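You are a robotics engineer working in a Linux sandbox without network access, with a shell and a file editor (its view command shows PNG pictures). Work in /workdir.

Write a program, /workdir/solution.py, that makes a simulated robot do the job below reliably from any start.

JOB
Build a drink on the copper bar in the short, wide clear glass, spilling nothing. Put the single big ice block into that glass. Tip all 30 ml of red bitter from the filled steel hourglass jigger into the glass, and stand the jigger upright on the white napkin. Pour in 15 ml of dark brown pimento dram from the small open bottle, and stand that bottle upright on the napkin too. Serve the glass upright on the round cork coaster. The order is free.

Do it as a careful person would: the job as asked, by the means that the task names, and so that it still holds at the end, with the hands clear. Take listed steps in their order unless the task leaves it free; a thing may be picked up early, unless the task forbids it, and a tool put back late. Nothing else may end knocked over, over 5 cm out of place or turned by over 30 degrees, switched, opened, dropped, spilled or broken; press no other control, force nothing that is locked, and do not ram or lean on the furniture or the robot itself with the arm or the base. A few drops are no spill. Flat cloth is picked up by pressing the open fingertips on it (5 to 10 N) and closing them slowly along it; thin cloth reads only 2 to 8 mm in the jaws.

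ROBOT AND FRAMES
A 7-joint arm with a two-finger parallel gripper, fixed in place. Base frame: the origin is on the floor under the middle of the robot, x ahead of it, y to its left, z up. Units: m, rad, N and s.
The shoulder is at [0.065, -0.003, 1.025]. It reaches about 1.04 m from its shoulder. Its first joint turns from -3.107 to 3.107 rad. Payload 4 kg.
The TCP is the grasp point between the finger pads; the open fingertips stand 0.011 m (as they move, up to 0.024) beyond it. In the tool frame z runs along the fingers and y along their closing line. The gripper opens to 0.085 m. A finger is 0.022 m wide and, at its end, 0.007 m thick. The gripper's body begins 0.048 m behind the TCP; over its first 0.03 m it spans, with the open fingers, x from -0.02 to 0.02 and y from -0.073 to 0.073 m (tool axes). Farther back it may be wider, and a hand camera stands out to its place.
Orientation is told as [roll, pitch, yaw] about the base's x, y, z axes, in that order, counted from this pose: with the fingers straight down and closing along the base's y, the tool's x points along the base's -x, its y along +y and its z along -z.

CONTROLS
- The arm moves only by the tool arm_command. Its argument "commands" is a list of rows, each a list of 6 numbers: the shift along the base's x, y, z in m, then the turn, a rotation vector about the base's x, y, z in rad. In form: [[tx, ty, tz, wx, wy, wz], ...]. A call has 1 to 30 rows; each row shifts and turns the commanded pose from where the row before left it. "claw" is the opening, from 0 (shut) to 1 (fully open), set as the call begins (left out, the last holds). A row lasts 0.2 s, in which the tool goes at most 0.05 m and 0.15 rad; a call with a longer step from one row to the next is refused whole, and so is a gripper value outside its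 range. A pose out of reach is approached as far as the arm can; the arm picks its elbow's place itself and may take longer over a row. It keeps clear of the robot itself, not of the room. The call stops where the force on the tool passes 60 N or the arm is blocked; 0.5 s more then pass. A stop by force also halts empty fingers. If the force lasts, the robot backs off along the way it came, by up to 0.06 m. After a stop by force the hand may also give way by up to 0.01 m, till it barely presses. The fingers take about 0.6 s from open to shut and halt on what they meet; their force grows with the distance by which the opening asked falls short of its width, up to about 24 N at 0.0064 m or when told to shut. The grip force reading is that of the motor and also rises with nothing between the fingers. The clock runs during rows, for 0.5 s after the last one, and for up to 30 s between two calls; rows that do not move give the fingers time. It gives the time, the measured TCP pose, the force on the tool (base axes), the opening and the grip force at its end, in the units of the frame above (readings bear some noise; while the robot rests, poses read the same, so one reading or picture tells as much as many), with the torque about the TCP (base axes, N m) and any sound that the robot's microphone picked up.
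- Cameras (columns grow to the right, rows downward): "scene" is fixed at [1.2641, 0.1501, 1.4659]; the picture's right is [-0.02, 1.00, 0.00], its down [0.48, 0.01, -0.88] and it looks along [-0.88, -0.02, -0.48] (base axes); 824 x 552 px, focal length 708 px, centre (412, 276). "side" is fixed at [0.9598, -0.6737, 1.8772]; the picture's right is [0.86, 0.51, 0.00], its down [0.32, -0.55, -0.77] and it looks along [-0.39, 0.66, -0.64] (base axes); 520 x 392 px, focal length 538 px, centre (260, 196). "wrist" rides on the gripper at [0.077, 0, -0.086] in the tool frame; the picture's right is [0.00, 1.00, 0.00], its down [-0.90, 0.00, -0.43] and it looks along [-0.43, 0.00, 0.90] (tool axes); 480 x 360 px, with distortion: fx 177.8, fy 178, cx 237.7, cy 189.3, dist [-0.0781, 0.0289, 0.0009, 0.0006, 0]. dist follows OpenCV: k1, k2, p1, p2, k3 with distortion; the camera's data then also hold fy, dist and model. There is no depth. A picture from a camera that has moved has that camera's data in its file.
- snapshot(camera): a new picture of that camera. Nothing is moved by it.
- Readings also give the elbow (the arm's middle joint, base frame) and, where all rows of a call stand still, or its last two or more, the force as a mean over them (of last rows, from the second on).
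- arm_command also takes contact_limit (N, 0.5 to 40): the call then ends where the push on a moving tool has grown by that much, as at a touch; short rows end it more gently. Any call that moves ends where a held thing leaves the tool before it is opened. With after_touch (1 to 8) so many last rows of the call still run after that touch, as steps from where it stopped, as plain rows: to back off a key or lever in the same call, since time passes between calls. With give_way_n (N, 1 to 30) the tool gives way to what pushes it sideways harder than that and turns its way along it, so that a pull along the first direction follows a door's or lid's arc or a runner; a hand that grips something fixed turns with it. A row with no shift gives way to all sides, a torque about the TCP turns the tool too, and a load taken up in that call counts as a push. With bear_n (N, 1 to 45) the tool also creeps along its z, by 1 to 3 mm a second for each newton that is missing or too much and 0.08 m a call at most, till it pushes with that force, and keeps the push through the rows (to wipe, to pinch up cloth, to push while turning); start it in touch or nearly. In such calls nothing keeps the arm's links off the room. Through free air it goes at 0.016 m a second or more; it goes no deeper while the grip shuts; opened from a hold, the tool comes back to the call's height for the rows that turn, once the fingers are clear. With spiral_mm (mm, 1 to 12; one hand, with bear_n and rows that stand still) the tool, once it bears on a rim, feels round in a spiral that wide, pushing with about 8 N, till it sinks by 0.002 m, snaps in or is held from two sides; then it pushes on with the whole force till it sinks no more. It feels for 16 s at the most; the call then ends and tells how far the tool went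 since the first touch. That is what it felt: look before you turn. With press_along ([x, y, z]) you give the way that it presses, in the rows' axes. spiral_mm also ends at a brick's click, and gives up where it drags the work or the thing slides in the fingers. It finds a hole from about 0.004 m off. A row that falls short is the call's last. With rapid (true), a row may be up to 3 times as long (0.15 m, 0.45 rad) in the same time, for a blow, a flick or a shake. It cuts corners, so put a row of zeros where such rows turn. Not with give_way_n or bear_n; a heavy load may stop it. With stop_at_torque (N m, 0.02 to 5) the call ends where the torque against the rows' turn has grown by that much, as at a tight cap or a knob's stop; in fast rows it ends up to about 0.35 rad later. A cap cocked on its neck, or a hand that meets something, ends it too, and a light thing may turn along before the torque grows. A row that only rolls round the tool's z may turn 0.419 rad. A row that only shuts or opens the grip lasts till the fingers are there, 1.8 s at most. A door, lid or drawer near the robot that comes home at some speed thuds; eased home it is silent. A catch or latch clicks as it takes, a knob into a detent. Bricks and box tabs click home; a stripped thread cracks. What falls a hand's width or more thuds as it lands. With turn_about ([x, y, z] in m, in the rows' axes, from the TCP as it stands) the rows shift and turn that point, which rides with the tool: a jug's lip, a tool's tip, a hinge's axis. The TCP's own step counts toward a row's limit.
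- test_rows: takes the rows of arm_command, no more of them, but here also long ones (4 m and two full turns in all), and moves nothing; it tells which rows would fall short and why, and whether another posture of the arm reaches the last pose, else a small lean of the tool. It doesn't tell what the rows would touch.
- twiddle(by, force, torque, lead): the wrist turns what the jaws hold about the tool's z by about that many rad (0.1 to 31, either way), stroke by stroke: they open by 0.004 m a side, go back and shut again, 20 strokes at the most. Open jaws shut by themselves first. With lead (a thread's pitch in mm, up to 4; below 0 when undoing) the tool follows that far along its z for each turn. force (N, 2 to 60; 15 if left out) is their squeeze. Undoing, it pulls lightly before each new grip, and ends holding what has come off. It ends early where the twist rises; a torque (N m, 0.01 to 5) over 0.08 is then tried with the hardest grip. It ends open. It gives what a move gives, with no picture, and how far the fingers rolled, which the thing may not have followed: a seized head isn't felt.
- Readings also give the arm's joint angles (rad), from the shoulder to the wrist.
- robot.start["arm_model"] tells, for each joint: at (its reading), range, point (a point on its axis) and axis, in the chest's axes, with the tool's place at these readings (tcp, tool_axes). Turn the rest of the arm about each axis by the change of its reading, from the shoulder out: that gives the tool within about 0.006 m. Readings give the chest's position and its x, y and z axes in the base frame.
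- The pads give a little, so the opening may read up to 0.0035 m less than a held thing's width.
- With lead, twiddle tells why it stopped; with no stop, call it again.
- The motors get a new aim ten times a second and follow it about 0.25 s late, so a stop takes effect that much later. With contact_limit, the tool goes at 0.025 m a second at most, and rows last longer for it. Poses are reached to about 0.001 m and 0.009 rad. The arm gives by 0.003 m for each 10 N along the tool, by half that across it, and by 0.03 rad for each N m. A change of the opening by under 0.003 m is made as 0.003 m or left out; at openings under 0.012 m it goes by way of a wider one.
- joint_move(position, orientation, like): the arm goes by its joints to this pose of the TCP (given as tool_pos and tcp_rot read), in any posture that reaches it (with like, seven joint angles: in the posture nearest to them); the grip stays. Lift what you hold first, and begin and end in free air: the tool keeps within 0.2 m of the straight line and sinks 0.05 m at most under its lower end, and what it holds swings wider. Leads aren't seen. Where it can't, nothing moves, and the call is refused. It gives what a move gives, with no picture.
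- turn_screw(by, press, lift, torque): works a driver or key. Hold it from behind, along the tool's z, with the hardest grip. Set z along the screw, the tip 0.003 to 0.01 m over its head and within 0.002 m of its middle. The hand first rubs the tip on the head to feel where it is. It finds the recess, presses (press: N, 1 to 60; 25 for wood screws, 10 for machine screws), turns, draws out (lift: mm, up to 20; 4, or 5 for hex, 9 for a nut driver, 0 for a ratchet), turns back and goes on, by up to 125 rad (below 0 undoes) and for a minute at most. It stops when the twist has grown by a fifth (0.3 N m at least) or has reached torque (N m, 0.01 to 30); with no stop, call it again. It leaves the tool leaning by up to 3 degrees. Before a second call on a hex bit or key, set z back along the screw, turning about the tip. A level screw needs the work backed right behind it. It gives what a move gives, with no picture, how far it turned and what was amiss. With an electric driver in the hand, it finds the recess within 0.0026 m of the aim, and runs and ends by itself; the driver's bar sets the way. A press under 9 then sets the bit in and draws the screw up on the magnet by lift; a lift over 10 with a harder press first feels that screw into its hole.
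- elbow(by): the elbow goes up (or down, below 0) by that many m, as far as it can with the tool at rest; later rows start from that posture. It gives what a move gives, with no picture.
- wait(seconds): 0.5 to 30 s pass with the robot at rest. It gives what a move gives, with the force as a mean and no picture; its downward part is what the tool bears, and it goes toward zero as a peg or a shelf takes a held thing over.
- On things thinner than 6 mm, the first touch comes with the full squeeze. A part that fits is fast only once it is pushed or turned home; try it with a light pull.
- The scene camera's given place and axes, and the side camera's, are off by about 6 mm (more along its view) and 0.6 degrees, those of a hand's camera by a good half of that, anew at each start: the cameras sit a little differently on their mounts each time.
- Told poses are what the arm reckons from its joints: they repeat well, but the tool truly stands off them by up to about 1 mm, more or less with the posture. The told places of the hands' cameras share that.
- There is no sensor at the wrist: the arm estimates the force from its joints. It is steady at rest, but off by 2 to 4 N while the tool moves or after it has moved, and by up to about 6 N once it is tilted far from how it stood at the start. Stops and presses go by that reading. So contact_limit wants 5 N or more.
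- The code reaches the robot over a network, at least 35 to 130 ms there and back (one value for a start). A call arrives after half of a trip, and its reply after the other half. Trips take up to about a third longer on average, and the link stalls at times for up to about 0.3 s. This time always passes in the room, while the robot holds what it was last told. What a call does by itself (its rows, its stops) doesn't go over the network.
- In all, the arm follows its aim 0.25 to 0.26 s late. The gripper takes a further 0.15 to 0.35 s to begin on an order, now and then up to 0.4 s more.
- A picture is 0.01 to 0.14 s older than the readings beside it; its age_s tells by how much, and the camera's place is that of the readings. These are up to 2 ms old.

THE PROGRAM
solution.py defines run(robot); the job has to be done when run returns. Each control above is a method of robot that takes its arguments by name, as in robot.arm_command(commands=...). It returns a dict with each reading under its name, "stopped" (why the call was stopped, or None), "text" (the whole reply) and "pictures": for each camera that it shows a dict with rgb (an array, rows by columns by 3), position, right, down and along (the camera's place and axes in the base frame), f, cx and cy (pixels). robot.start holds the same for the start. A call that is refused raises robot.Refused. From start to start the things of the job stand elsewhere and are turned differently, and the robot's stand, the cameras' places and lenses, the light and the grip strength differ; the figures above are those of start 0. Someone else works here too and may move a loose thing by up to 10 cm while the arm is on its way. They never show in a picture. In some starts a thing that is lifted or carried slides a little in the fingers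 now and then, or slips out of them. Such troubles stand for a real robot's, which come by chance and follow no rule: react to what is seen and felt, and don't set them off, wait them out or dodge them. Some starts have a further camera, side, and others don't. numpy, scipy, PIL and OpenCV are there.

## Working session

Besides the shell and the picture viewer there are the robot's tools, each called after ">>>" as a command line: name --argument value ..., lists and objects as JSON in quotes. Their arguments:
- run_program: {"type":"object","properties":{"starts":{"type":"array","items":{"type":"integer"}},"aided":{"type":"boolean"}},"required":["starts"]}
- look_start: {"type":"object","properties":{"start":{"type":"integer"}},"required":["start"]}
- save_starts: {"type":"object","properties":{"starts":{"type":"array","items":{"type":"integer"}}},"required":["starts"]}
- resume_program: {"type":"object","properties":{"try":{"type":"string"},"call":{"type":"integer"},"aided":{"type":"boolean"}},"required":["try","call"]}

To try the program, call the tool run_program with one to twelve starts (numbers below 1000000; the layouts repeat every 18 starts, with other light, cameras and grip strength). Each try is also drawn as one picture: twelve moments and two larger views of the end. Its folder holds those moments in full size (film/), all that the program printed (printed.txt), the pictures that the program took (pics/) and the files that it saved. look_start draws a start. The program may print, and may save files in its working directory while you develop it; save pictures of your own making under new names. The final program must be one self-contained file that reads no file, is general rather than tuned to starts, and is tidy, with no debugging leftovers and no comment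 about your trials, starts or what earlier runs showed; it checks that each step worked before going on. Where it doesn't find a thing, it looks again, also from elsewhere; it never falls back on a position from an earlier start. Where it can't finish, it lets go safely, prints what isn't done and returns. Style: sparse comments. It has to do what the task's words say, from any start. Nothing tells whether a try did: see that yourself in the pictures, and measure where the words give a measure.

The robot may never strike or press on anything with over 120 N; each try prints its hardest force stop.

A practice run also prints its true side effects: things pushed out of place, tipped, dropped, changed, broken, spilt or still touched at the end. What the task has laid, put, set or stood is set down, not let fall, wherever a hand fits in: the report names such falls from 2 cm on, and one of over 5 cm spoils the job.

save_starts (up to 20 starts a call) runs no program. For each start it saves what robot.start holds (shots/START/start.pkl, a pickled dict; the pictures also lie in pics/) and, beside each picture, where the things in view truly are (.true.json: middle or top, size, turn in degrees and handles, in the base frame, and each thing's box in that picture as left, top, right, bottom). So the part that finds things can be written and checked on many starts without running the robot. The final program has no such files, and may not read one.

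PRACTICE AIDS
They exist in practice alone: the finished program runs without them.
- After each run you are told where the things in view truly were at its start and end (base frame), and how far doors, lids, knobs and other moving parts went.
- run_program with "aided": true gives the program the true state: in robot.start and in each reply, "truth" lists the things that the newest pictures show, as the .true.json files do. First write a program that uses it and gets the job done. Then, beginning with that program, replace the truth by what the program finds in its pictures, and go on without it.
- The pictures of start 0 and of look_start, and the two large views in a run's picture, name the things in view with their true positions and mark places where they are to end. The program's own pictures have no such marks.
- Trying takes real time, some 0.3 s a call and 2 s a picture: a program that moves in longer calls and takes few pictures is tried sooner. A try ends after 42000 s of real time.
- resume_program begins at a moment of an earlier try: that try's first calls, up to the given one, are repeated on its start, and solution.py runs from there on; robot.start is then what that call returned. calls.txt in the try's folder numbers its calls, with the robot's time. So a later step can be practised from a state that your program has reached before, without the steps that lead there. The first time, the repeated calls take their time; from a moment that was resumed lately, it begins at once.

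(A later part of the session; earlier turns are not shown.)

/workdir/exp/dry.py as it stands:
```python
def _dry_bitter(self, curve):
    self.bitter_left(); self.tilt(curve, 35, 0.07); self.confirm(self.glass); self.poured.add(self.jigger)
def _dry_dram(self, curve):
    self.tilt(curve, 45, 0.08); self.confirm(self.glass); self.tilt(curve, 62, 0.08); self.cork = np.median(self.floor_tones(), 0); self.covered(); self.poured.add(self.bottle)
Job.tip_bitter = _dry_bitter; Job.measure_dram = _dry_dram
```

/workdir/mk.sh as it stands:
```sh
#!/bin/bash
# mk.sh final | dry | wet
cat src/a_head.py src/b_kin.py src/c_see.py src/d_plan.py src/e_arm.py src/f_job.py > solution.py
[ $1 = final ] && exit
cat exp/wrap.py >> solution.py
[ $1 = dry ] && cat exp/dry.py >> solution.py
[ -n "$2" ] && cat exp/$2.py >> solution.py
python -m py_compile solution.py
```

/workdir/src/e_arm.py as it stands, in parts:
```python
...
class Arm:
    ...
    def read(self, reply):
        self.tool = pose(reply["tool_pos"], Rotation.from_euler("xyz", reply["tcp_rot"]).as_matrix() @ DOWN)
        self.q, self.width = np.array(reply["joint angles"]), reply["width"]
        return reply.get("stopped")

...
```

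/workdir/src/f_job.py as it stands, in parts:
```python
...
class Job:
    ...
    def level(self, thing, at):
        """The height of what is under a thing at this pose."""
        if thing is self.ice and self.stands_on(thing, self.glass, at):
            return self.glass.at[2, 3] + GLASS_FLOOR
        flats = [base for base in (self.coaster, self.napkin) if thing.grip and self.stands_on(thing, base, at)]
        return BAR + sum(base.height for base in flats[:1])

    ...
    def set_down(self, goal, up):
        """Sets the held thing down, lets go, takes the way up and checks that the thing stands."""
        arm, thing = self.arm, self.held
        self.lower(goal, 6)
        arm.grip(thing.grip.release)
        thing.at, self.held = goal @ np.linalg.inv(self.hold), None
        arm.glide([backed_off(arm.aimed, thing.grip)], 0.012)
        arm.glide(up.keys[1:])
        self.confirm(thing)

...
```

```bash
cd /workdir && python - <<'E'
s=open('src/f_job.py').read()
a='''        thing.at, self.held = goal @ np.linalg.inv(self.hold), None
'''
assert a in s
s=s.replace(a,a+'''        thing.at[2, 3] = self.level(thing, thing.at)
''')
open('src/f_job.py','w').write(s)
E
./mk.sh dry; timeout 550 python t10.py 2>&1 | cut -c1-190
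```

```text
18 coa 520,20 nap 627,427 gla 421,162 bot 489,-184 jig 375,298 ice 704,167
   glass 0.66 p 0 az 112 - - - - - h [0.042] [] end 120 2.1
   bottle 2.10 p 70 az 7 H15@87%(489,-184) - - - - - H15@0%(667,431) h [0.061, 0.132] [(74, -42)] end 60 3.3
   jigger 1.68 p 56 az 0 H13@75%(375,298) - - H11@12%(520,20) - - H13@0%(572,356) h [0.042, 0.05] [(-65, 0)] end 30 6.3
   ice bl 1.06 p 10 az -3 - - - L6@61%(520,20) - - h [0.042] [] end 2 1.8
20 coa 530,28 nap 659,347 gla 396,121 bot 498,-235 jig 370,336 ice 550,129
   glass 1.95 p 15 az -90 H15@90%(396,121) - L-2@0%(377,46) - H15@0%(530,28) h [0.135] [] end -90 2.2
   bottle 1.71 p 77 az -22 H13@88%(498,-235) - - - - - H13@0%(699,348) h [0.061, 0.106] [(72, -42)] end 30 3.9
   jigger 2.11 p 56 az 68 H13@75%(370,336) - - H11@12%(530,28) - - H13@0%(598,281) h [0.042, 0.062] [(68, 0)] end 0 4.9
   ice bl 0.94 p 0 az -90 - - - L6@61%(530,28) - - h [0.042] [] end -97 3.0
22 coa 520,121 nap 639,380 gla 412,253 bot 490,-214 jig 469,330 ice 647,176
   glass 0.64 p 0 az -90 - - - - - h [0.042] [] end -90 2.4
   bottle 1.59 p 70 az -8 H15@87%(490,-214) - - - - - H15@0%(665,431) h [0.061, 0.069] [(125, -42)] end 60 5.1
   jigger 1.56 p 56 az 0 H13@75%(469,330) - - H11@12%(520,121) - - H13@0%(598,300) h [0.042, 0.05] [(-59, 0)] end 0 4.4
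   ice bl 1.08 p 10 az 3 - - - L6@61%(520,121) - - h [0.042] [] end 8 1.6
23 coa 530,28 nap 647,340 gla 421,161 bot 500,-101 jig 355,326 ice 524,133
   glass 1.08 p 0 az 38 - - L15@86%(524,133) - - h [0.042] [] end 120 2.5
   bottle 1.65 p 77 az 7 H13@88%(500,-101) - - - - - H13@0%(680,366) h [0.061, 0.112] [(79, -42)] end 30 3.4
   jigger 1.94 p 56 az 75 H13@75%(355,326) - H13@60%(377,46) H11@12%(530,28) - - H13@0%(637,252) h [0.042, 0.05] [(82, 0)] end 90 6.1
   ice bl 0.86 p 0 az 120 - - - L6@61%(530,28) - - h [0.042] [] end 142 2.5
25 coa 499,13 nap 624,390 gla 416,221 bot 498,-126 jig 412,391 ice 687,193
   glass 0.65 p 0 az 30 - - - - - h [0.042] [] end 30 2.7
   bottle 1.69 p 77 az 15 H13@88%(498,-126) - - - - - H13@0%(655,438) h [0.061, 0.099] [(67, -42)] end 60 5.2
   jigger 2.29 p 56 az 90 H13@75%(412,391) - - H11@12%(499,13) - - H13@0%(575,315) h [0.042, 0.069] [(63, 0)] end 60 7.9
   ice bl 1.09 p 10 az -31 - - - L6@61%(499,13) - - h [0.042] [] end -5 1.9
27 coa 528,-31 nap 632,439 gla 475,231 bot 505,-238 jig 391,286 ice 512,136
   glass 0.74 p 0 az -68 - - - - - h [0.042] [] end -60 3.8
   bottle 2.05 p 77 az -15 H13@88%(505,-238) - - - - - H13@0%(661,467) h [0.061, 0.157] [(65, -42)] end 90 5.1
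   jigger 2.31 p 56 az -22 H13@75%(391,286) - H15@96%(528,-31) H4@10%(528,-31) H15@0%(528,-31) - H13@0%(630,349) h [0.042, 0.05] [(-104, 45)] end 0 6.1
   ice bl 0.87 p 0 az 151 - - - L6@61%(528,-31) - - h [0.042] [] end 136 2.5
29 coa 530,30 nap 641,352 gla 421,162 bot 500,-99 jig 354,166 ice 550,130
   glass 1.68 p 0 az -158 - - L8@0%(354,166) - - h [0.128] [] end -150 1.6
   bottle 1.87 p 77 az 30 H13@88%(500,-99) - - - - - H13@0%(662,405) h [0.061, 0.113] [(70, -42)] end 90 3.6
   jigger 1.66 p 56 az -38 H13@75%(354,166) - - H11@12%(530,30) - - H13@0%(607,269) h [0.042, 0.05] [(-55, 0)] end 0 5.0
   ice bl 0.85 p 0 az -90 - - - L6@61%(530,30) - - h [0.042] [] end -92 2.6
30 coa 530,30 nap 637,381 gla 421,162 bot 500,-100 jig 352,279 ice 554,159
   glass 0.68 p 0 az 30 - - - - - h [0.042] [] end 30 2.8
   bottle 1.75 p 77 az 15 H13@88%(500,-100) - - - - - H13@0%(670,406) h [0.061, 0.113] [(79, -42)] end 90 3.5
   jigger 1.86 p 56 az -22 H13@75%(352,279) - - H11@12%(530,30) - - H13@0%(627,292) h [0.042, 0.05] [(-68, 0)] end 0 5.3
   ice bl 0.90 p 0 az -21 - - - L6@61%(530,30) - - h [0.042] [] end -38 2.7
31 coa 530,30 nap 650,462 gla 412,268 bot 474,-333 jig 308,326 ice 528,126
   glass 0.91 p 0 az -75 - - - - - h [0.042] [] end -90 2.4
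   bottle 2.74 p 70 az -98 H15@87%(474,-333) - - H3@34%(528,126) - - H15@0%(703,484) h [0.073, 0.069] [(-113, 42)] end 30 4.7
   jigger 2.12 p 56 az 120 H13@75%(308,326) - - H11@12%(530,30) - - H13@0%(626,403) h [0.042, 0.062] [(71, 0)] end 60 7.7
   ice bl 0.84 p 0 az -73 - - - L6@61%(530,30) - - h [0.042] [] end -86 2.5
32 coa 530,30 nap 633,381 gla 421,162 bot 499,-134 jig 357,314 ice 550,130
   glass 1.24 p 0 az 112 - - - - - h [0.141] [] end 120 3.1
   bottle 1.57 p 77 az 15 H13@88%(499,-134) - - - - - H13@0%(690,372) h [0.061, 0.111] [(75, -42)] end 30 3.0
   jigger 2.16 p 56 az 68 H13@75%(357,314) - - H11@12%(530,30) - - H13@0%(544,393) h [0.042, 0.074] [(78, 0)] end 60 5.5
   ice bl 0.92 p 0 az -90 - - - L6@61%(530,30) - - h [0.042] [] end -87 2.8
34 coa 520,5 nap 643,321 gla 421,161 bot 492,-171 jig 349,218 ice 512,114
   glass 1.42 p 0 az 105 - - - - - h [0.142] [] end 120 3.1
   bottle 1.75 p 77 az 7 H13@88%(492,-171) - - - - - H13@0%(700,315) h [0.061, 0.137] [(73, -42)] end 30 3.6
   jigger 2.59 p 56 az -22 H13@75%(349,218) - L9@96%(512,114) H4@10%(520,5) L9@0%(512,114) - H13@0%(594,280) h [0.042, 0.05] [(-119, 45)] end 0 5.2
   ice bl 0.92 p 0 az -84 - - - L6@61%(520,5) - - h [0.042] [] end -89 2.6
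35 coa 505,-30 nap 619,371 gla 421,162 bot 485,-259 jig 350,355 ice 582,186
   glass 0.70 p 0 az 22 - - - - - h [0.042] [] end 0 3.2
   bottle 2.16 p 77 az -38 H13@88%(485,-259) - - - - - H13@0%(676,373) h [0.061, 0.156] [(59, -42)] end 30 4.9
   jigger 2.12 p 56 az 82 H13@75%(350,355) - - H11@12%(505,-30) - - H13@0%(529,367) h [0.042, 0.074] [(62, 0)] end 60 5.2
   ice bl 1.19 p 10 az -46 - - - L6@61%(505,-30) - - h [0.042] [] end -43 3.2
```

>>> run_program --starts '[1,3,4,5,6,7,8,9,10,11,12,13]' --aided true

```text
start 1: the program ran to its end; ended at 378 s after 259 calls; force stops 0; side effects: none; picture: runs/021_start1/film.png
truly, at the start (base frame, m): ice block middle [0.61, 0.085, 0.976], turned -146.0 degrees; rocks glass top [0.471, 0.112, 0.957], turned 90.0 degrees; jigger middle [0.427, 0.262, 1.006], turned -127.0 degrees; rocks glass middle [0.471, 0.112, 0.986], turned 90.0 degrees; folded napkin middle [0.694, 0.403, 0.948], turned -149.0 degrees; pimento dram bottle middle [0.535, -0.222, 1.04], turned 26.0 degrees; coaster middle [0.58, -0.02, 0.948], turned 90.0 degrees; mixing tin middle [0.428, -0.003, 1.009], turned 90.0 degrees; tall jigger middle [0.392, -0.352, 1.013], turned 90.0 degrees; torch gas knob middle [0.365, -0.423, 1.076], turned to 0.0 degrees (shut 0.0, open 90.0); torch igniter middle [0.365, -0.438, 1.104], slid to -0.0 (shut 0.0, open 0.004); wide jigger middle [0.406, -0.41, 1.005], turned 90.0 degrees; ice cube middle [0.659, -0.236, 0.962], turned 158.0 degrees; bar torch middle [0.365, -0.49, 1.025], turned 90.0 degrees; ice cube middle [0.659, -0.283, 0.962], turned -153.0 degrees
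truly, at the end (base frame, m): ice block middle [0.581, -0.019, 0.994], turned -154.0 degrees; rocks glass top [0.581, -0.019, 0.963], turned 97.0 degrees; jigger middle [0.665, 0.317, 1.013], turned -116.0 degrees; rocks glass middle [0.581, -0.019, 0.992], turned 97.0 degrees; folded napkin middle [0.694, 0.403, 0.948], turned -149.0 degrees; pimento dram bottle middle [0.73, 0.427, 1.047], turned 85.0 degrees; coaster middle [0.579, -0.019, 0.948], turned 90.0 degrees; vermouth bottle stopper middle [0.9, 0.4, 1.266], turned 90.0 degrees; shaker lid middle [0.484, 0.428, 1.082], turned 90.0 degrees; vermouth bottle middle [0.9, 0.4, 1.106], turned 90.0 degrees; ice tongs middle [0.89, 0.196, 0.957], turned 90.0 degrees; cobbler shaker middle [0.485, 0.428, 0.998], turned 90.0 degrees; cocktail strainer middle [0.73, -0.021, 0.952], turned 102.0 degrees; mixing tin middle [0.428, -0.003, 1.009], turned 90.0 degrees; medium shaker tin middle [0.375, 0.407, 1.03], turned 90.0 degrees; large shaker tin middle [0.453, 0.53, 1.034], turned 90.0 degrees
truly, parts that move: torch gas knob turns from 0 (shut) to 90 (open) degrees: 0 at the start, 0 to 0 on the way, 0 at the end; torch igniter slides from 0 (shut) to 4 (open) mm: -0 at the start, -0 to -0 on the way, -0 at the end
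The drink is built and served.

start 3: the program ran to its end; ended at 595 s after 396 calls; force stops 0; side effects: spare napkin was pushed out of place; picture: runs/021_start3/film.png
truly, at the start (base frame, m): ice block middle [0.567, 0.12, 0.976], turned 30.0 degrees; rocks glass top [0.471, 0.162, 0.957], turned 90.0 degrees; jigger middle [0.399, 0.278, 1.006], turned -66.0 degrees; rocks glass middle [0.471, 0.162, 0.986], turned 90.0 degrees; folded napkin middle [0.703, 0.328, 0.948], turned -87.0 degrees; pimento dram bottle middle [0.554, -0.262, 1.04], turned -83.0 degrees; coaster middle [0.556, 0.016, 0.948], turned -2.0 degrees; mixing tin middle [0.428, 0.047, 1.009], turned 90.0 degrees; tall jigger middle [0.392, -0.302, 1.013], turned 90.0 degrees; torch gas knob middle [0.365, -0.373, 1.076], turned to 0.0 degrees (shut 0.0, open 90.0)
truly, at the end (base frame, m): ice block middle [0.557, 0.015, 0.994], turned 32.0 degrees; rocks glass top [0.557, 0.016, 0.963], turned 3.0 degrees; jigger middle [0.548, 0.313, 1.013], turned 179.0 degrees; rocks glass middle [0.557, 0.016, 0.992], turned 3.0 degrees; folded napkin middle [0.622, 0.364, 0.948], turned -100.0 degrees; pimento dram bottle middle [0.671, 0.402, 1.047], turned -18.0 degrees; coaster middle [0.556, 0.016, 0.948], turned -2.0 degrees; mixing tin middle [0.428, 0.047, 1.009], turned 90.0 degrees; shaker lid middle [0.484, 0.478, 1.082], turned 90.0 degrees; cobbler shaker middle [0.485, 0.478, 0.998], turned 90.0 degrees; medium shaker tin middle [0.375, 0.457, 1.03], turned 90.0 degrees; cocktail strainer middle [0.741, 0.043, 0.952], turned 93.0 degrees; ice tongs middle [0.89, 0.246, 0.957], turned 90.0 degrees; vermouth bottle stopper middle [0.9, 0.45, 1.266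], turned 90.0 degrees; large shaker tin middle [0.453, 0.58, 1.034], turned 90.0 degrees; vermouth bottle middle [0.9, 0.45, 1.106], turned 90.0 degrees
truly, parts that move: torch gas knob turns from 0 (shut) to 90 (open) degrees: 0 at the start, 0 to 0 on the way, 0 at the end; torch igniter slides from 0 (shut) to 4 (open) mm: -0 at the start, -0 to -0 on the way, -0 at the end
At 15 ml of dram in the glass and its bottle on the napkin: the arm fell short.
While letting go: something is in the way of the bottle.
At the red bitter in the glass and the jigger on the napkin: the glass is not where it was.
At the red bitter in the glass and the jigger on the napkin: the napkin is not where it was.
The drink is built and served.

start 4: the program ran to its end; ended at 381 s after 260 calls; force stops 0; side effects: none; picture: runs/021_start4/film.png
truly, at the start (base frame, m): ice block middle [0.697, 0.127, 0.976], turned 93.0 degrees; rocks glass top [0.462, 0.204, 0.957], turned -78.0 degrees; jigger middle [0.519, 0.282, 1.006], turned -143.0 degrees; rocks glass middle [0.462, 0.204, 0.986], turned -78.0 degrees; folded napkin middle [0.689, 0.331, 0.948], turned 18.0 degrees; pimento dram bottle middle [0.54, -0.263, 1.04], turned -122.0 degrees; coaster middle [0.571, 0.072, 0.948], turned -40.0 degrees; mixing tin middle [0.428, -0.003, 1.009], turned 90.0 degrees; medium shaker tin middle [0.375, 0.407, 1.03], turned 90.0 degrees; shaker lid middle [0.484, 0.428, 1.082], turned 90.0 degrees; cobbler shaker middle [0.485, 0.428, 0.998], turned 90.0 degrees
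truly, at the end (base frame, m): ice block middle [0.571, 0.072, 0.994], turned 97.0 degrees; rocks glass top [0.57, 0.071, 0.963], turned -96.0 degrees; jigger middle [0.649, 0.249, 1.013], turned -151.0 degrees; rocks glass middle [0.57, 0.071, 0.992], turned -96.0 degrees; folded napkin middle [0.689, 0.331, 0.948], turned 18.0 degrees; pimento dram bottle middle [0.717, 0.383, 1.047], turned -55.0 degrees; coaster middle [0.571, 0.072, 0.948], turned -40.0 degrees; mixing tin middle [0.428, -0.003, 1.009], turned 90.0 degrees; cocktail strainer middle [0.73, -0.021, 0.952], turned 102.0 degrees; ice tongs middle [0.89, 0.196, 0.957], turned 90.0 degrees; shaker lid middle [0.484, 0.428, 1.082], turned 90.0 degrees; vermouth bottle stopper middle [0.9, 0.4, 1.266], turned 90.0 degrees; cobbler shaker middle [0.485, 0.428, 0.998], turned 90.0 degrees; vermouth bottle middle [0.9, 0.4, 1.106], turned 90.0 degrees; medium shaker tin middle [0.375, 0.407, 1.03], turned 90.0 degrees; ice cube middle [0.7, -0.213, 0.962], turned 87.0 degrees
truly, parts that move: torch igniter slides from 0 (shut) to 4 (open) mm: -0 at the start, -0 to -0 on the way, -0 at the end; torch gas knob turns from 0 (shut) to 90 (open) degrees: 0 at the start, 0 to 0 on the way, 0 at the end
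The drink is built and served.

start 5: the program ran to its end; ended at 439 s after 308 calls; force stops 0; side effects: none; picture: runs/021_start5/film.png
truly, at the start (base frame, m): ice block middle [0.574, 0.034, 0.976], turned -150.0 degrees; rocks glass top [0.471, 0.062, 0.957], turned 90.0 degrees; jigger middle [0.405, 0.227, 1.006], turned -139.0 degrees; rocks glass middle [0.471, 0.062, 0.986], turned 90.0 degrees; folded napkin middle [0.698, 0.242, 0.948], turned 38.0 degrees; pimento dram bottle middle [0.55, -0.2, 1.04], turned 90.0 degrees; coaster middle [0.58, -0.07, 0.948], turned 90.0 degrees; mixing tin middle [0.428, -0.053, 1.009], turned 90.0 degrees; medium shaker tin middle [0.375, 0.357, 1.03], turned 90.0 degrees; shaker lid middle [0.484, 0.378, 1.082], turned 90.0 degrees; cobbler shaker middle [0.485, 0.378, 0.998], turned 90.0 degrees
truly, at the end (base frame, m): ice block middle [0.582, -0.072, 0.994], turned -127.0 degrees; rocks glass top [0.582, -0.072, 0.963], turned 175.0 degrees; jigger middle [0.609, 0.254, 1.013], turned -119.0 degrees; rocks glass middle [0.582, -0.072, 0.992], turned 175.0 degrees; folded napkin middle [0.698, 0.242, 0.948], turned 38.0 degrees; pimento dram bottle middle [0.757, 0.236, 1.047], turned 112.0 degrees; coaster middle [0.58, -0.07, 0.948], turned 90.0 degrees; shaker lid middle [0.484, 0.378, 1.082], turned 90.0 degrees; mixing tin middle [0.428, -0.053, 1.009], turned 90.0 degrees; cobbler shaker middle [0.485, 0.378, 0.998], turned 90.0 degrees; medium shaker tin middle [0.375, 0.357, 1.03], turned 90.0 degrees; vermouth bottle stopper middle [0.9, 0.35, 1.266], turned 90.0 degrees; ice tongs middle [0.89, 0.146, 0.957], turned 90.0 degrees; cocktail strainer middle [0.73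, -0.071, 0.952], turned 102.0 degrees; vermouth bottle middle [0.9, 0.35, 1.106], turned 90.0 degrees; large shaker tin middle [0.453, 0.48, 1.034], turned 90.0 degrees
truly, parts that move: torch igniter slides from 0 (shut) to 4 (open) mm: -0 at the start, -0 to -0 on the way, -0 at the end; torch gas knob turns from 0 (shut) to 90 (open) degrees: 0 at the start, 0 to 0 on the way, 0 at the end
At the red bitter in the glass and the jigger on the napkin: the napkin is not where it was.
The drink is built and served.

start 6: the program ran to its end; ended at 500 s after 334 calls; force stops 0; side effects: none; picture: runs/021_start6/film.png
truly, at the start (base frame, m): ice block middle [0.576, 0.147, 0.976], turned 180.0 degrees; rocks glass top [0.446, 0.196, 0.957], turned -43.0 degrees; jigger middle [0.466, 0.325, 1.006], turned -44.0 degrees; rocks glass middle [0.446, 0.196, 0.986], turned -43.0 degrees; folded napkin middle [0.685, 0.35, 0.948], turned -54.0 degrees; pimento dram bottle middle [0.532, -0.126, 1.04], turned -102.0 degrees; coaster middle [0.589, 0.048, 0.948], turned 82.0 degrees; mixing tin middle [0.428, 0.046, 1.009], turned 90.0 degrees; medium shaker tin middle [0.375, 0.457, 1.03], turned 90.0 degrees; shaker lid middle [0.484, 0.478, 1.082], turned 90.0 degrees
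truly, at the end (base frame, m): ice block middle [0.589, 0.042, 0.994], turned -174.0 degrees; rocks glass top [0.589, 0.043, 0.963], turned -157.0 degrees; jigger middle [0.67, 0.264, 1.013], turned -74.0 degrees; rocks glass middle [0.589, 0.043, 0.992], turned -157.0 degrees; folded napkin middle [0.685, 0.35, 0.948], turned -54.0 degrees; pimento dram bottle middle [0.717, 0.378, 1.047], turned -69.0 degrees; coaster middle [0.589, 0.047, 0.948], turned 82.0 degrees; cocktail strainer middle [0.73, 0.029, 0.952], turned 102.0 degrees; mixing tin middle [0.428, 0.046, 1.009], turned 90.0 degrees; ice tongs middle [0.89, 0.246, 0.957], turned 90.0 degrees; vermouth bottle stopper middle [0.9, 0.45, 1.266], turned 90.0 degrees; shaker lid middle [0.484, 0.478, 1.082], turned 90.0 degrees; ice cube middle [0.7, -0.163, 0.962], turned 87.0 degrees; vermouth bottle middle [0.9, 0.45, 1.106], turned 90.0 degrees; ice cube middle [0.659, -0.186, 0.962], turned 158.0 degrees; ice cube middle [0.741, -0.186, 0.962], turned 28.0 degrees
truly, parts that move: torch igniter slides from 0 (shut) to 4 (open) mm: -0 at the start, -0 to -0 on the way, -0 at the end; torch gas knob turns from 0 (shut) to 90 (open) degrees: 0 at the start, 0 to 0 on the way, 0 at the end
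At the glass on the coaster: the coaster is not where it was.
At the glass on the coaster: the glass is not where it was.
The drink is built and served.

start 7: the program ran to its end; ended at 371 s after 258 calls; force stops 0; side effects: none; picture: runs/021_start7/film.png
truly, at the start (base frame, m): ice block middle [0.687, 0.143, 0.976], turned 59.0 degrees; rocks glass top [0.416, 0.172, 0.957], turned -77.0 degrees; jigger middle [0.412, 0.341, 1.006], turned 161.0 degrees; rocks glass middle [0.416, 0.172, 0.986], turned -77.0 degrees; folded napkin middle [0.624, 0.34, 0.948], turned -168.0 degrees; pimento dram bottle middle [0.498, -0.176, 1.04], turned -78.0 degrees; coaster middle [0.499, -0.037, 0.948], turned -95.0 degrees; mixing tin middle [0.378, -0.004, 1.009], turned 90.0 degrees; tall jigger middle [0.342, -0.352, 1.013], turned 90.0 degrees; torch gas knob middle [0.315, -0.424, 1.076], turned to 0.0 degrees (shut 0.0, open 90.0); torch igniter middle [0.315, -0.438, 1.104], slid to -0.0 (shut 0.0, open 0.004); wide jigger middle [0.356, -0.41, 1.005], turned 90.0 degrees; ice cube middle [0.609, -0.236, 0.962], turned 158.0 degrees; red bitter bottle cap middle [0.49, -0.5, 1.235], turned 102.0 degrees; ice cube middle [0.609, -0.283, 0.962], turned -153.0 degrees; bar torch middle [0.315, -0.49, 1.025], turned 90.0 degrees
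truly, at the end (base frame, m): ice block middle [0.502, -0.039, 0.994], turned 93.0 degrees; rocks glass top [0.501, -0.039, 0.963], turned -85.0 degrees; jigger middle [0.575, 0.265, 1.013], turned 131.0 degrees; rocks glass middle [0.501, -0.039, 0.992], turned -85.0 degrees; folded napkin middle [0.624, 0.34, 0.948], turned -168.0 degrees; pimento dram bottle middle [0.654, 0.388, 1.047], turned -33.0 degrees; coaster middle [0.499, -0.037, 0.948], turned -95.0 degrees; mixing tin middle [0.378, -0.004, 1.009], turned 90.0 degrees; shaker lid middle [0.434, 0.428, 1.082], turned 90.0 degrees; cocktail strainer middle [0.68, -0.021, 0.952], turned 102.0 degrees; ice tongs middle [0.84, 0.196, 0.957], turned 90.0 degrees; cobbler shaker middle [0.435, 0.428, 0.998], turned 90.0 degrees; vermouth bottle middle [0.85, 0.4, 1.106], turned 90.0 degrees; medium shaker tin middle [0.325, 0.407, 1.03], turned 90.0 degrees; ice cube middle [0.65, -0.213, 0.962], turned 87.0 degrees
truly, parts that move: torch gas knob turns from 0 (shut) to 90 (open) degrees: 0 at the start, 0 to 0 on the way, 0 at the end; torch igniter slides from 0 (shut) to 4 (open) mm: -0 at the start, -0 to -0 on the way, -0 at the end
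The drink is built and served.

start 8: the program ran to its end; ended at 367 s after 243 calls; force stops 0; side effects: none; picture: runs/021_start8/film.png
truly, at the start (base frame, m): ice block middle [0.622, 0.173, 0.976], turned -100.0 degrees; rocks glass top [0.471, 0.162, 0.957], turned 90.0 degrees; jigger middle [0.468, 0.316, 1.006], turned -57.0 degrees; rocks glass middle [0.471, 0.162, 0.986], turned 90.0 degrees; folded napkin middle [0.676, 0.391, 0.948], turned 161.0 degrees; pimento dram bottle middle [0.536, -0.164, 1.04], turned -103.0 degrees; coaster middle [0.584, -0.035, 0.948], turned 85.0 degrees; mixing tin middle [0.428, 0.047, 1.009], turned 90.0 degrees; tall jigger middle [0.392, -0.302, 1.013], turned 90.0 degrees; torch gas knob middle [0.365, -0.373, 1.076], turned to 0.0 degrees (shut 0.0, open 90.0); torch igniter middle [0.365, -0.388, 1.104], slid to -0.0 (shut 0.0, open 0.004); wide jigger middle [0.406, -0.36, 1.005], turned 90.0 degrees; ice cube middle [0.659, -0.186, 0.962], turned 158.0 degrees
truly, at the end (base frame, m): ice block middle [0.583, -0.035, 0.994], turned -93.0 degrees; rocks glass top [0.582, -0.035, 0.963], turned 99.0 degrees; jigger middle [0.656, 0.33, 1.013], turned -65.0 degrees; rocks glass middle [0.582, -0.035, 0.992], turned 99.0 degrees; folded napkin middle [0.676, 0.391, 0.948], turned 161.0 degrees; pimento dram bottle middle [0.73, 0.42, 1.047], turned -55.0 degrees; coaster middle [0.58, -0.036, 0.948], turned 86.0 degrees; vermouth bottle stopper middle [0.9, 0.45, 1.266], turned 90.0 degrees; vermouth bottle middle [0.9, 0.45, 1.106], turned 90.0 degrees; shaker lid middle [0.484, 0.478, 1.082], turned 90.0 degrees; ice tongs middle [0.89, 0.246, 0.957], turned 90.0 degrees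; cobbler shaker middle [0.485, 0.478, 0.998], turned 90.0 degrees; rum bottle stopper middle [0.9, 0.6, 1.173], turned 90.0 degrees; cocktail strainer middle [0.73, 0.029, 0.952], turned 102.0 degrees; medium shaker tin middle [0.375, 0.457, 1.03], turned 90.0 degrees; mixing tin middle [0.428, 0.047, 1.009], turned 90.0 degrees
truly, parts that move: torch gas knob turns from 0 (shut) to 90 (open) degrees: 0 at the start, 0 to 0 on the way, 0 at the end; torch igniter slides from 0 (shut) to 4 (open) mm: -0 at the start, -0 to -0 on the way, -0 at the end
The drink is built and served.

start 9: the program ran to its end; ended at 500 s after 316 calls; force stops 0; side effects: none; picture: runs/021_start9/film.png
truly, at the start (base frame, m): ice block middle [0.563, 0.037, 0.976], turned 151.0 degrees; rocks glass top [0.525, 0.132, 0.957], turned -19.0 degrees; jigger middle [0.441, 0.187, 1.006], turned -39.0 degrees; rocks glass middle [0.525, 0.132, 0.987], turned -19.0 degrees; folded napkin middle [0.682, 0.34, 0.948], turned 44.0 degrees; pimento dram bottle middle [0.555, -0.337, 1.04], turned -87.0 degrees; coaster middle [0.579, -0.13, 0.948], turned 15.0 degrees; medium shaker tin middle [0.375, 0.357, 1.03], turned 90.0 degrees; shaker lid middle [0.484, 0.378, 1.082], turned 90.0 degrees; cut mixing glass middle [0.375, 0.454, 1.013], turned 90.0 degrees; cobbler shaker middle [0.485, 0.378, 0.998], turned 90.0 degrees; large shaker tin middle [0.454, 0.48, 1.034], turned 90.0 degrees; salt tube cap middle [0.415, 0.546, 1.026], turned 90.0 degrees; dropper cap middle [0.465, 0.541, 1.005], turned 90.0 degrees; salt tube middle [0.415, 0.546, 0.989], turned 90.0 degrees; mixing tin middle [0.428, -0.054, 1.009], turned 90.0 degrees
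truly, at the end (base frame, m): ice block middle [0.563, 0.037, 0.976], turned 151.0 degrees; rocks glass top [0.58, -0.131, 0.963], turned -17.0 degrees; jigger middle [0.678, 0.244, 1.013], turned -41.0 degrees; rocks glass middle [0.58, -0.131, 0.993], turned -17.0 degrees; folded napkin middle [0.682, 0.34, 0.948], turned 44.0 degrees; pimento dram bottle middle [0.71, 0.368, 1.047], turned 17.0 degrees; coaster middle [0.579, -0.13, 0.948], turned 15.0 degrees; mixing tin middle [0.428, -0.054, 1.009], turned 90.0 degrees; cocktail strainer middle [0.73, -0.071, 0.952], turned 102.0 degrees; shaker lid middle [0.484, 0.378, 1.082], turned 90.0 degrees; ice cube middle [0.7, -0.263, 0.962], turned 87.0 degrees; cobbler shaker middle [0.485, 0.378, 0.998], turned 90.0 degrees; medium shaker tin middle [0.375, 0.357, 1.03], turned 90.0 degrees; ice cube middle [0.659, -0.286, 0.962], turned 158.0 degrees; ice tongs middle [0.89, 0.146, 0.957], turned 90.0 degrees; ice cube middle [0.741, -0.286, 0.962], turned 28.0 degrees
truly, parts that move: torch igniter slides from 0 (shut) to 4 (open) mm: -0 at the start, -0 to -0 on the way, -0 at the end; torch gas knob turns from 0 (shut) to 90 (open) degrees: 0 at the start, 0 to 0 on the way, 0 at the end
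At the ice block in the glass: the ice block is not where it was.
At the ice block in the glass: the ice block is not where it was.
At the ice block in the glass: the ice block is not where it was.
At the ice block in the glass: the ice block is not where it was.
At the ice block in the glass: the ice block is not where it was.
At the ice block in the glass: the ice block is not where it was.
Not done: the ice block in the glass.

start 10: the program ran to its end; ended at 632 s after 556 calls; force stops 0; side effects: none; picture: runs/021_start10/film.png
truly, at the start (base frame, m): ice block middle [0.593, 0.138, 0.976], turned -57.0 degrees; rocks glass top [0.461, 0.178, 0.957], turned -75.0 degrees; jigger middle [0.467, 0.301, 1.006], turned -167.0 degrees; rocks glass middle [0.461, 0.178, 0.986], turned -75.0 degrees; folded napkin middle [0.673, 0.355, 0.948], turned 138.0 degrees; pimento dram bottle middle [0.549, -0.136, 1.04], turned -88.0 degrees; coaster middle [0.558, 0.009, 0.948], turned -26.0 degrees; mixing tin middle [0.428, 0.046, 1.009], turned 90.0 degrees; tall jigger middle [0.392, -0.302, 1.013], turned 90.0 degrees; torch gas knob middle [0.365, -0.374, 1.076], turned to 0.0 degrees (shut 0.0, open 90.0); torch igniter middle [0.365, -0.388, 1.104], slid to -0.0 (shut 0.0, open 0.004)
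truly, at the end (base frame, m): ice block middle [0.593, 0.138, 0.976], turned -57.0 degrees; rocks glass top [0.558, 0.008, 0.963], turned -81.0 degrees; jigger middle [0.467, 0.301, 1.006], turned -167.0 degrees; rocks glass middle [0.558, 0.008, 0.993], turned -81.0 degrees; folded napkin middle [0.673, 0.355, 0.948], turned 138.0 degrees; pimento dram bottle middle [0.549, -0.136, 1.04], turned -88.0 degrees; coaster middle [0.558, 0.009, 0.948], turned -26.0 degrees; red bitter bottle cap middle [0.54, -0.45, 1.235], turned 102.0 degrees; torch igniter middle [0.365, -0.388, 1.104], slid to -0.0 (shut 0.0, open 0.004); mixing tin middle [0.428, 0.046, 1.009], turned 90.0 degrees; torch gas knob middle [0.365, -0.374, 1.076], turned to 0.0 degrees (shut 0.0, open 90.0); tall jigger middle [0.392, -0.302, 1.013], turned 90.0 degrees
truly, parts that move: torch gas knob turns from 0 (shut) to 90 (open) degrees: 0 at the start, 0 to 0 on the way, 0 at the end; torch igniter slides from 0 (shut) to 4 (open) mm: -0 at the start, -0 to -0 on the way, -0 at the end
At 15 ml of dram in the glass and its bottle on the napkin: there is no clear way for the bottle.
At 15 ml of dram in the glass and its bottle on the napkin: there is no clear way for the bottle.
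At 15 ml of dram in the glass and its bottle on the napkin: there is no clear way for the bottle.
At 15 ml of dram in the glass and its bottle on the napkin: there is no clear way for the bottle.
At 15 ml of dram in the glass and its bottle on the napkin: there is no clear way for the bottle.
At 15 ml of dram in the glass and its bottle on the napkin: there is no clear way for the bottle.
Not done: 15 ml of dram in the glass and its bottle on the napkin; the red bitter in the glass and the jigger on the napkin; the ice block in the glass.

start 11: the program ran to its end; ended at 680 s after 455 calls; force stops 0; side effects: none; picture: runs/021_start11/film.png
truly, at the start (base frame, m): ice block middle [0.55, 0.08, 0.976], turned 90.0 degrees; rocks glass top [0.421, 0.112, 0.957], turned 90.0 degrees; jigger middle [0.354, 0.116, 1.006], turned 123.0 degrees; rocks glass middle [0.421, 0.112, 0.986], turned 90.0 degrees; folded napkin middle [0.641, 0.302, 0.948], turned -157.0 degrees; pimento dram bottle middle [0.5, -0.15, 1.04], turned 90.0 degrees; coaster middle [0.53, -0.02, 0.948], turned 90.0 degrees; mixing tin middle [0.378, -0.004, 1.009], turned 90.0 degrees; medium shaker tin middle [0.325, 0.407, 1.03], turned 90.0 degrees; shaker lid middle [0.434, 0.428, 1.082], turned 90.0 degrees; cobbler shaker middle [0.435, 0.428, 0.998], turned 90.0 degrees
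truly, at the end (base frame, m): ice block middle [0.55, 0.08, 0.976], turned 90.0 degrees; rocks glass top [0.53, -0.019, 0.963], turned 98.0 degrees; jigger middle [0.342, 0.118, 1.006], turned 121.0 degrees; rocks glass middle [0.53, -0.019, 0.993], turned 98.0 degrees; folded napkin middle [0.641, 0.302, 0.948], turned -157.0 degrees; pimento dram bottle middle [0.662, 0.355, 1.047], turned 149.0 degrees; coaster middle [0.53, -0.02, 0.948], turned 90.0 degrees; mixing tin middle [0.378, -0.004, 1.009], turned 90.0 degrees; medium shaker tin middle [0.325, 0.407, 1.03], turned 90.0 degrees; shaker lid middle [0.434, 0.428, 1.082], turned 90.0 degrees; cobbler shaker middle [0.435, 0.428, 0.998], turned 90.0 degrees; cut mixing glass middle [0.325, 0.504, 1.013], turned 90.0 degrees; large shaker tin middle [0.403, 0.53, 1.034], turned 90.0 degrees
truly, parts that move: torch igniter slides from 0 (shut) to 4 (open) mm: -0 at the start, -0 to -0 on the way, -0 at the end; torch gas knob turns from 0 (shut) to 90 (open) degrees: 0 at the start, 0 to 0 on the way, 0 at the end
At the red bitter in the glass and the jigger on the napkin: the napkin is not where it was.
At the red bitter in the glass and the jigger on the napkin: the napkin is not where it was.
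At the red bitter in the glass and the jigger on the napkin: the napkin is not where it was.
At the red bitter in the glass and the jigger on the napkin: the napkin is not where it was.
At the red bitter in the glass and the jigger on the napkin: the napkin is not where it was.
At the red bitter in the glass and the jigger on the napkin: the napkin is not where it was.
Not done: the red bitter in the glass and the jigger on the napkin; the ice block in the glass.

start 12: the program ran to its end; ended at 545 s after 401 calls; force stops 0; side effects: none; picture: runs/021_start12/film.png
truly, at the start (base frame, m): ice block middle [0.605, 0.059, 0.976], turned 159.0 degrees; rocks glass top [0.471, 0.062, 0.957], turned 90.0 degrees; jigger middle [0.402, 0.179, 1.006], turned -87.0 degrees; rocks glass middle [0.471, 0.062, 0.986], turned 90.0 degrees; folded napkin middle [0.688, 0.281, 0.948], turned 38.0 degrees; pimento dram bottle middle [0.55, -0.2, 1.04], turned 90.0 degrees; coaster middle [0.58, -0.07, 0.948], turned 90.0 degrees; tall jigger middle [0.392, -0.402, 1.013], turned 90.0 degrees; torch igniter middle [0.365, -0.488, 1.104], slid to -0.0 (shut 0.0, open 0.004); torch gas knob middle [0.365, -0.474, 1.076], turned to 0.0 degrees (shut 0.0, open 90.0); mixing tin middle [0.428, -0.054, 1.009], turned 90.0 degrees; wide jigger middle [0.406, -0.46, 1.005], turned 90.0 degrees; bar torch middle [0.365, -0.54, 1.025], turned 90.0 degrees; red bitter bottle cap middle [0.54, -0.55, 1.235], turned 102.0 degrees
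truly, at the end (base frame, m): ice block middle [0.588, -0.073, 1.047], turned 146.0 degrees; rocks glass top [0.584, -0.071, 0.963], turned 92.0 degrees; jigger middle [0.639, 0.24, 1.013], turned -64.0 degrees; rocks glass middle [0.584, -0.071, 0.992], turned 92.0 degrees; folded napkin middle [0.688, 0.281, 0.948], turned 38.0 degrees; pimento dram bottle middle [0.743, 0.274, 1.047], turned 112.0 degrees; coaster middle [0.58, -0.07, 0.948], turned 90.0 degrees; vermouth bottle stopper middle [0.9, 0.35, 1.266], turned 90.0 degrees; shaker lid middle [0.484, 0.378, 1.082], turned 90.0 degrees; vermouth bottle middle [0.9, 0.35, 1.106], turned 90.0 degrees; ice tongs middle [0.89, 0.146, 0.957], turned 90.0 degrees; cobbler shaker middle [0.485, 0.378, 0.998], turned 90.0 degrees; cocktail strainer middle [0.73, -0.071, 0.952], turned 102.0 degrees; rum bottle stopper middle [0.9, 0.5, 1.173], turned 90.0 degrees; mixing tin middle [0.428, -0.054, 1.009], turned 90.0 degrees; medium shaker tin middle [0.375, 0.357, 1.03], turned 90.0 degrees
truly, parts that move: torch igniter slides from 0 (shut) to 4 (open) mm: -0 at the start, -0 to -0 on the way, -0 at the end; torch gas knob turns from 0 (shut) to 90 (open) degrees: 0 at the start, 0 to 0 on the way, 0 at the end
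At the ice block in the glass: there is no clear way for the ice block.
At the ice block in the glass: there is no clear way for the ice block.
At the ice block in the glass: there is no clear way for the ice block.
At the ice block in the glass: there is no clear way for the ice block.
At the ice block in the glass: there is no clear way for the ice block.
At the ice block in the glass: there is no clear way for the ice block.
Not done: the ice block in the glass.

start 13: the program ran to its end; ended at 673 s after 506 calls; force stops 0; side effects: none; picture: runs/021_start13/film.png
truly, at the start (base frame, m): ice block middle [0.528, 0.126, 0.976], turned 17.0 degrees; rocks glass top [0.412, 0.268, 0.957], turned 48.0 degrees; jigger middle [0.308, 0.326, 1.006], turned 66.0 degrees; rocks glass middle [0.412, 0.268, 0.986], turned 48.0 degrees; folded napkin middle [0.65, 0.462, 0.948], turned -112.0 degrees; pimento dram bottle middle [0.474, -0.333, 1.04], turned -157.0 degrees; coaster middle [0.53, 0.03, 0.948], turned 90.0 degrees; mixing tin middle [0.378, 0.046, 1.009], turned 90.0 degrees; tall jigger middle [0.342, -0.302, 1.013], turned 90.0 degrees; ice cube middle [0.609, -0.186, 0.962], turned 158.0 degrees; torch gas knob middle [0.315, -0.373, 1.076], turned to 0.0 degrees (shut 0.0, open 90.0); torch igniter middle [0.315, -0.388, 1.104], slid to -0.0 (shut 0.0, open 0.004); ice cube middle [0.65, -0.163, 0.962], turned 87.0 degrees; wide jigger middle [0.356, -0.36, 1.005], turned 90.0 degrees; cocktail strainer middle [0.68, 0.029, 0.952], turned 102.0 degrees; ice cube middle [0.609, -0.233, 0.962], turned -153.0 degrees
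truly, at the end (base frame, m): ice block middle [0.531, 0.031, 1.047], turned 4.0 degrees; rocks glass top [0.532, 0.027, 0.963], turned 44.0 degrees; jigger middle [0.622, 0.397, 1.013], turned -4.0 degrees; rocks glass middle [0.532, 0.027, 0.992], turned 44.0 degrees; folded napkin middle [0.65, 0.462, 0.948], turned -112.0 degrees; pimento dram bottle middle [0.703, 0.485, 1.047], turned -31.0 degrees; coaster middle [0.531, 0.027, 0.948], turned 89.0 degrees; vermouth bottle stopper middle [0.85, 0.45, 1.266], turned 90.0 degrees; vermouth bottle middle [0.85, 0.45, 1.106], turned 90.0 degrees; shaker lid middle [0.434, 0.478, 1.082], turned 90.0 degrees; rum bottle stopper middle [0.85, 0.6, 1.173], turned 90.0 degrees; ice tongs middle [0.84, 0.246, 0.957], turned 90.0 degrees; cobbler shaker middle [0.435, 0.478, 0.998], turned 90.0 degrees; rum bottle middle [0.85, 0.6, 1.058], turned 90.0 degrees; dropper cap middle [0.494, 0.645, 1.005], turned 130.0 degrees; large shaker tin middle [0.403, 0.58, 1.034], turned 90.0 degrees
truly, parts that move: torch gas knob turns from 0 (shut) to 90 (open) degrees: 0 at the start, 0 to 0 on the way, 0 at the end; torch igniter slides from 0 (shut) to 4 (open) mm: -0 at the start, -0 to -0 on the way, -0 at the end
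At the glass on the coaster: the glass is not where it was.
At the ice block in the glass: the ice block is not where it was.
At the ice block in the glass: there is no clear way for the ice block.
At the ice block in the glass: there is no clear way for the ice block.
At the ice block in the glass: there is no clear way for the ice block.
At the ice block in the glass: there is no clear way for the ice block.
At the ice block in the glass: there is no clear way for the ice block.
Not done: the ice block in the glass.
```

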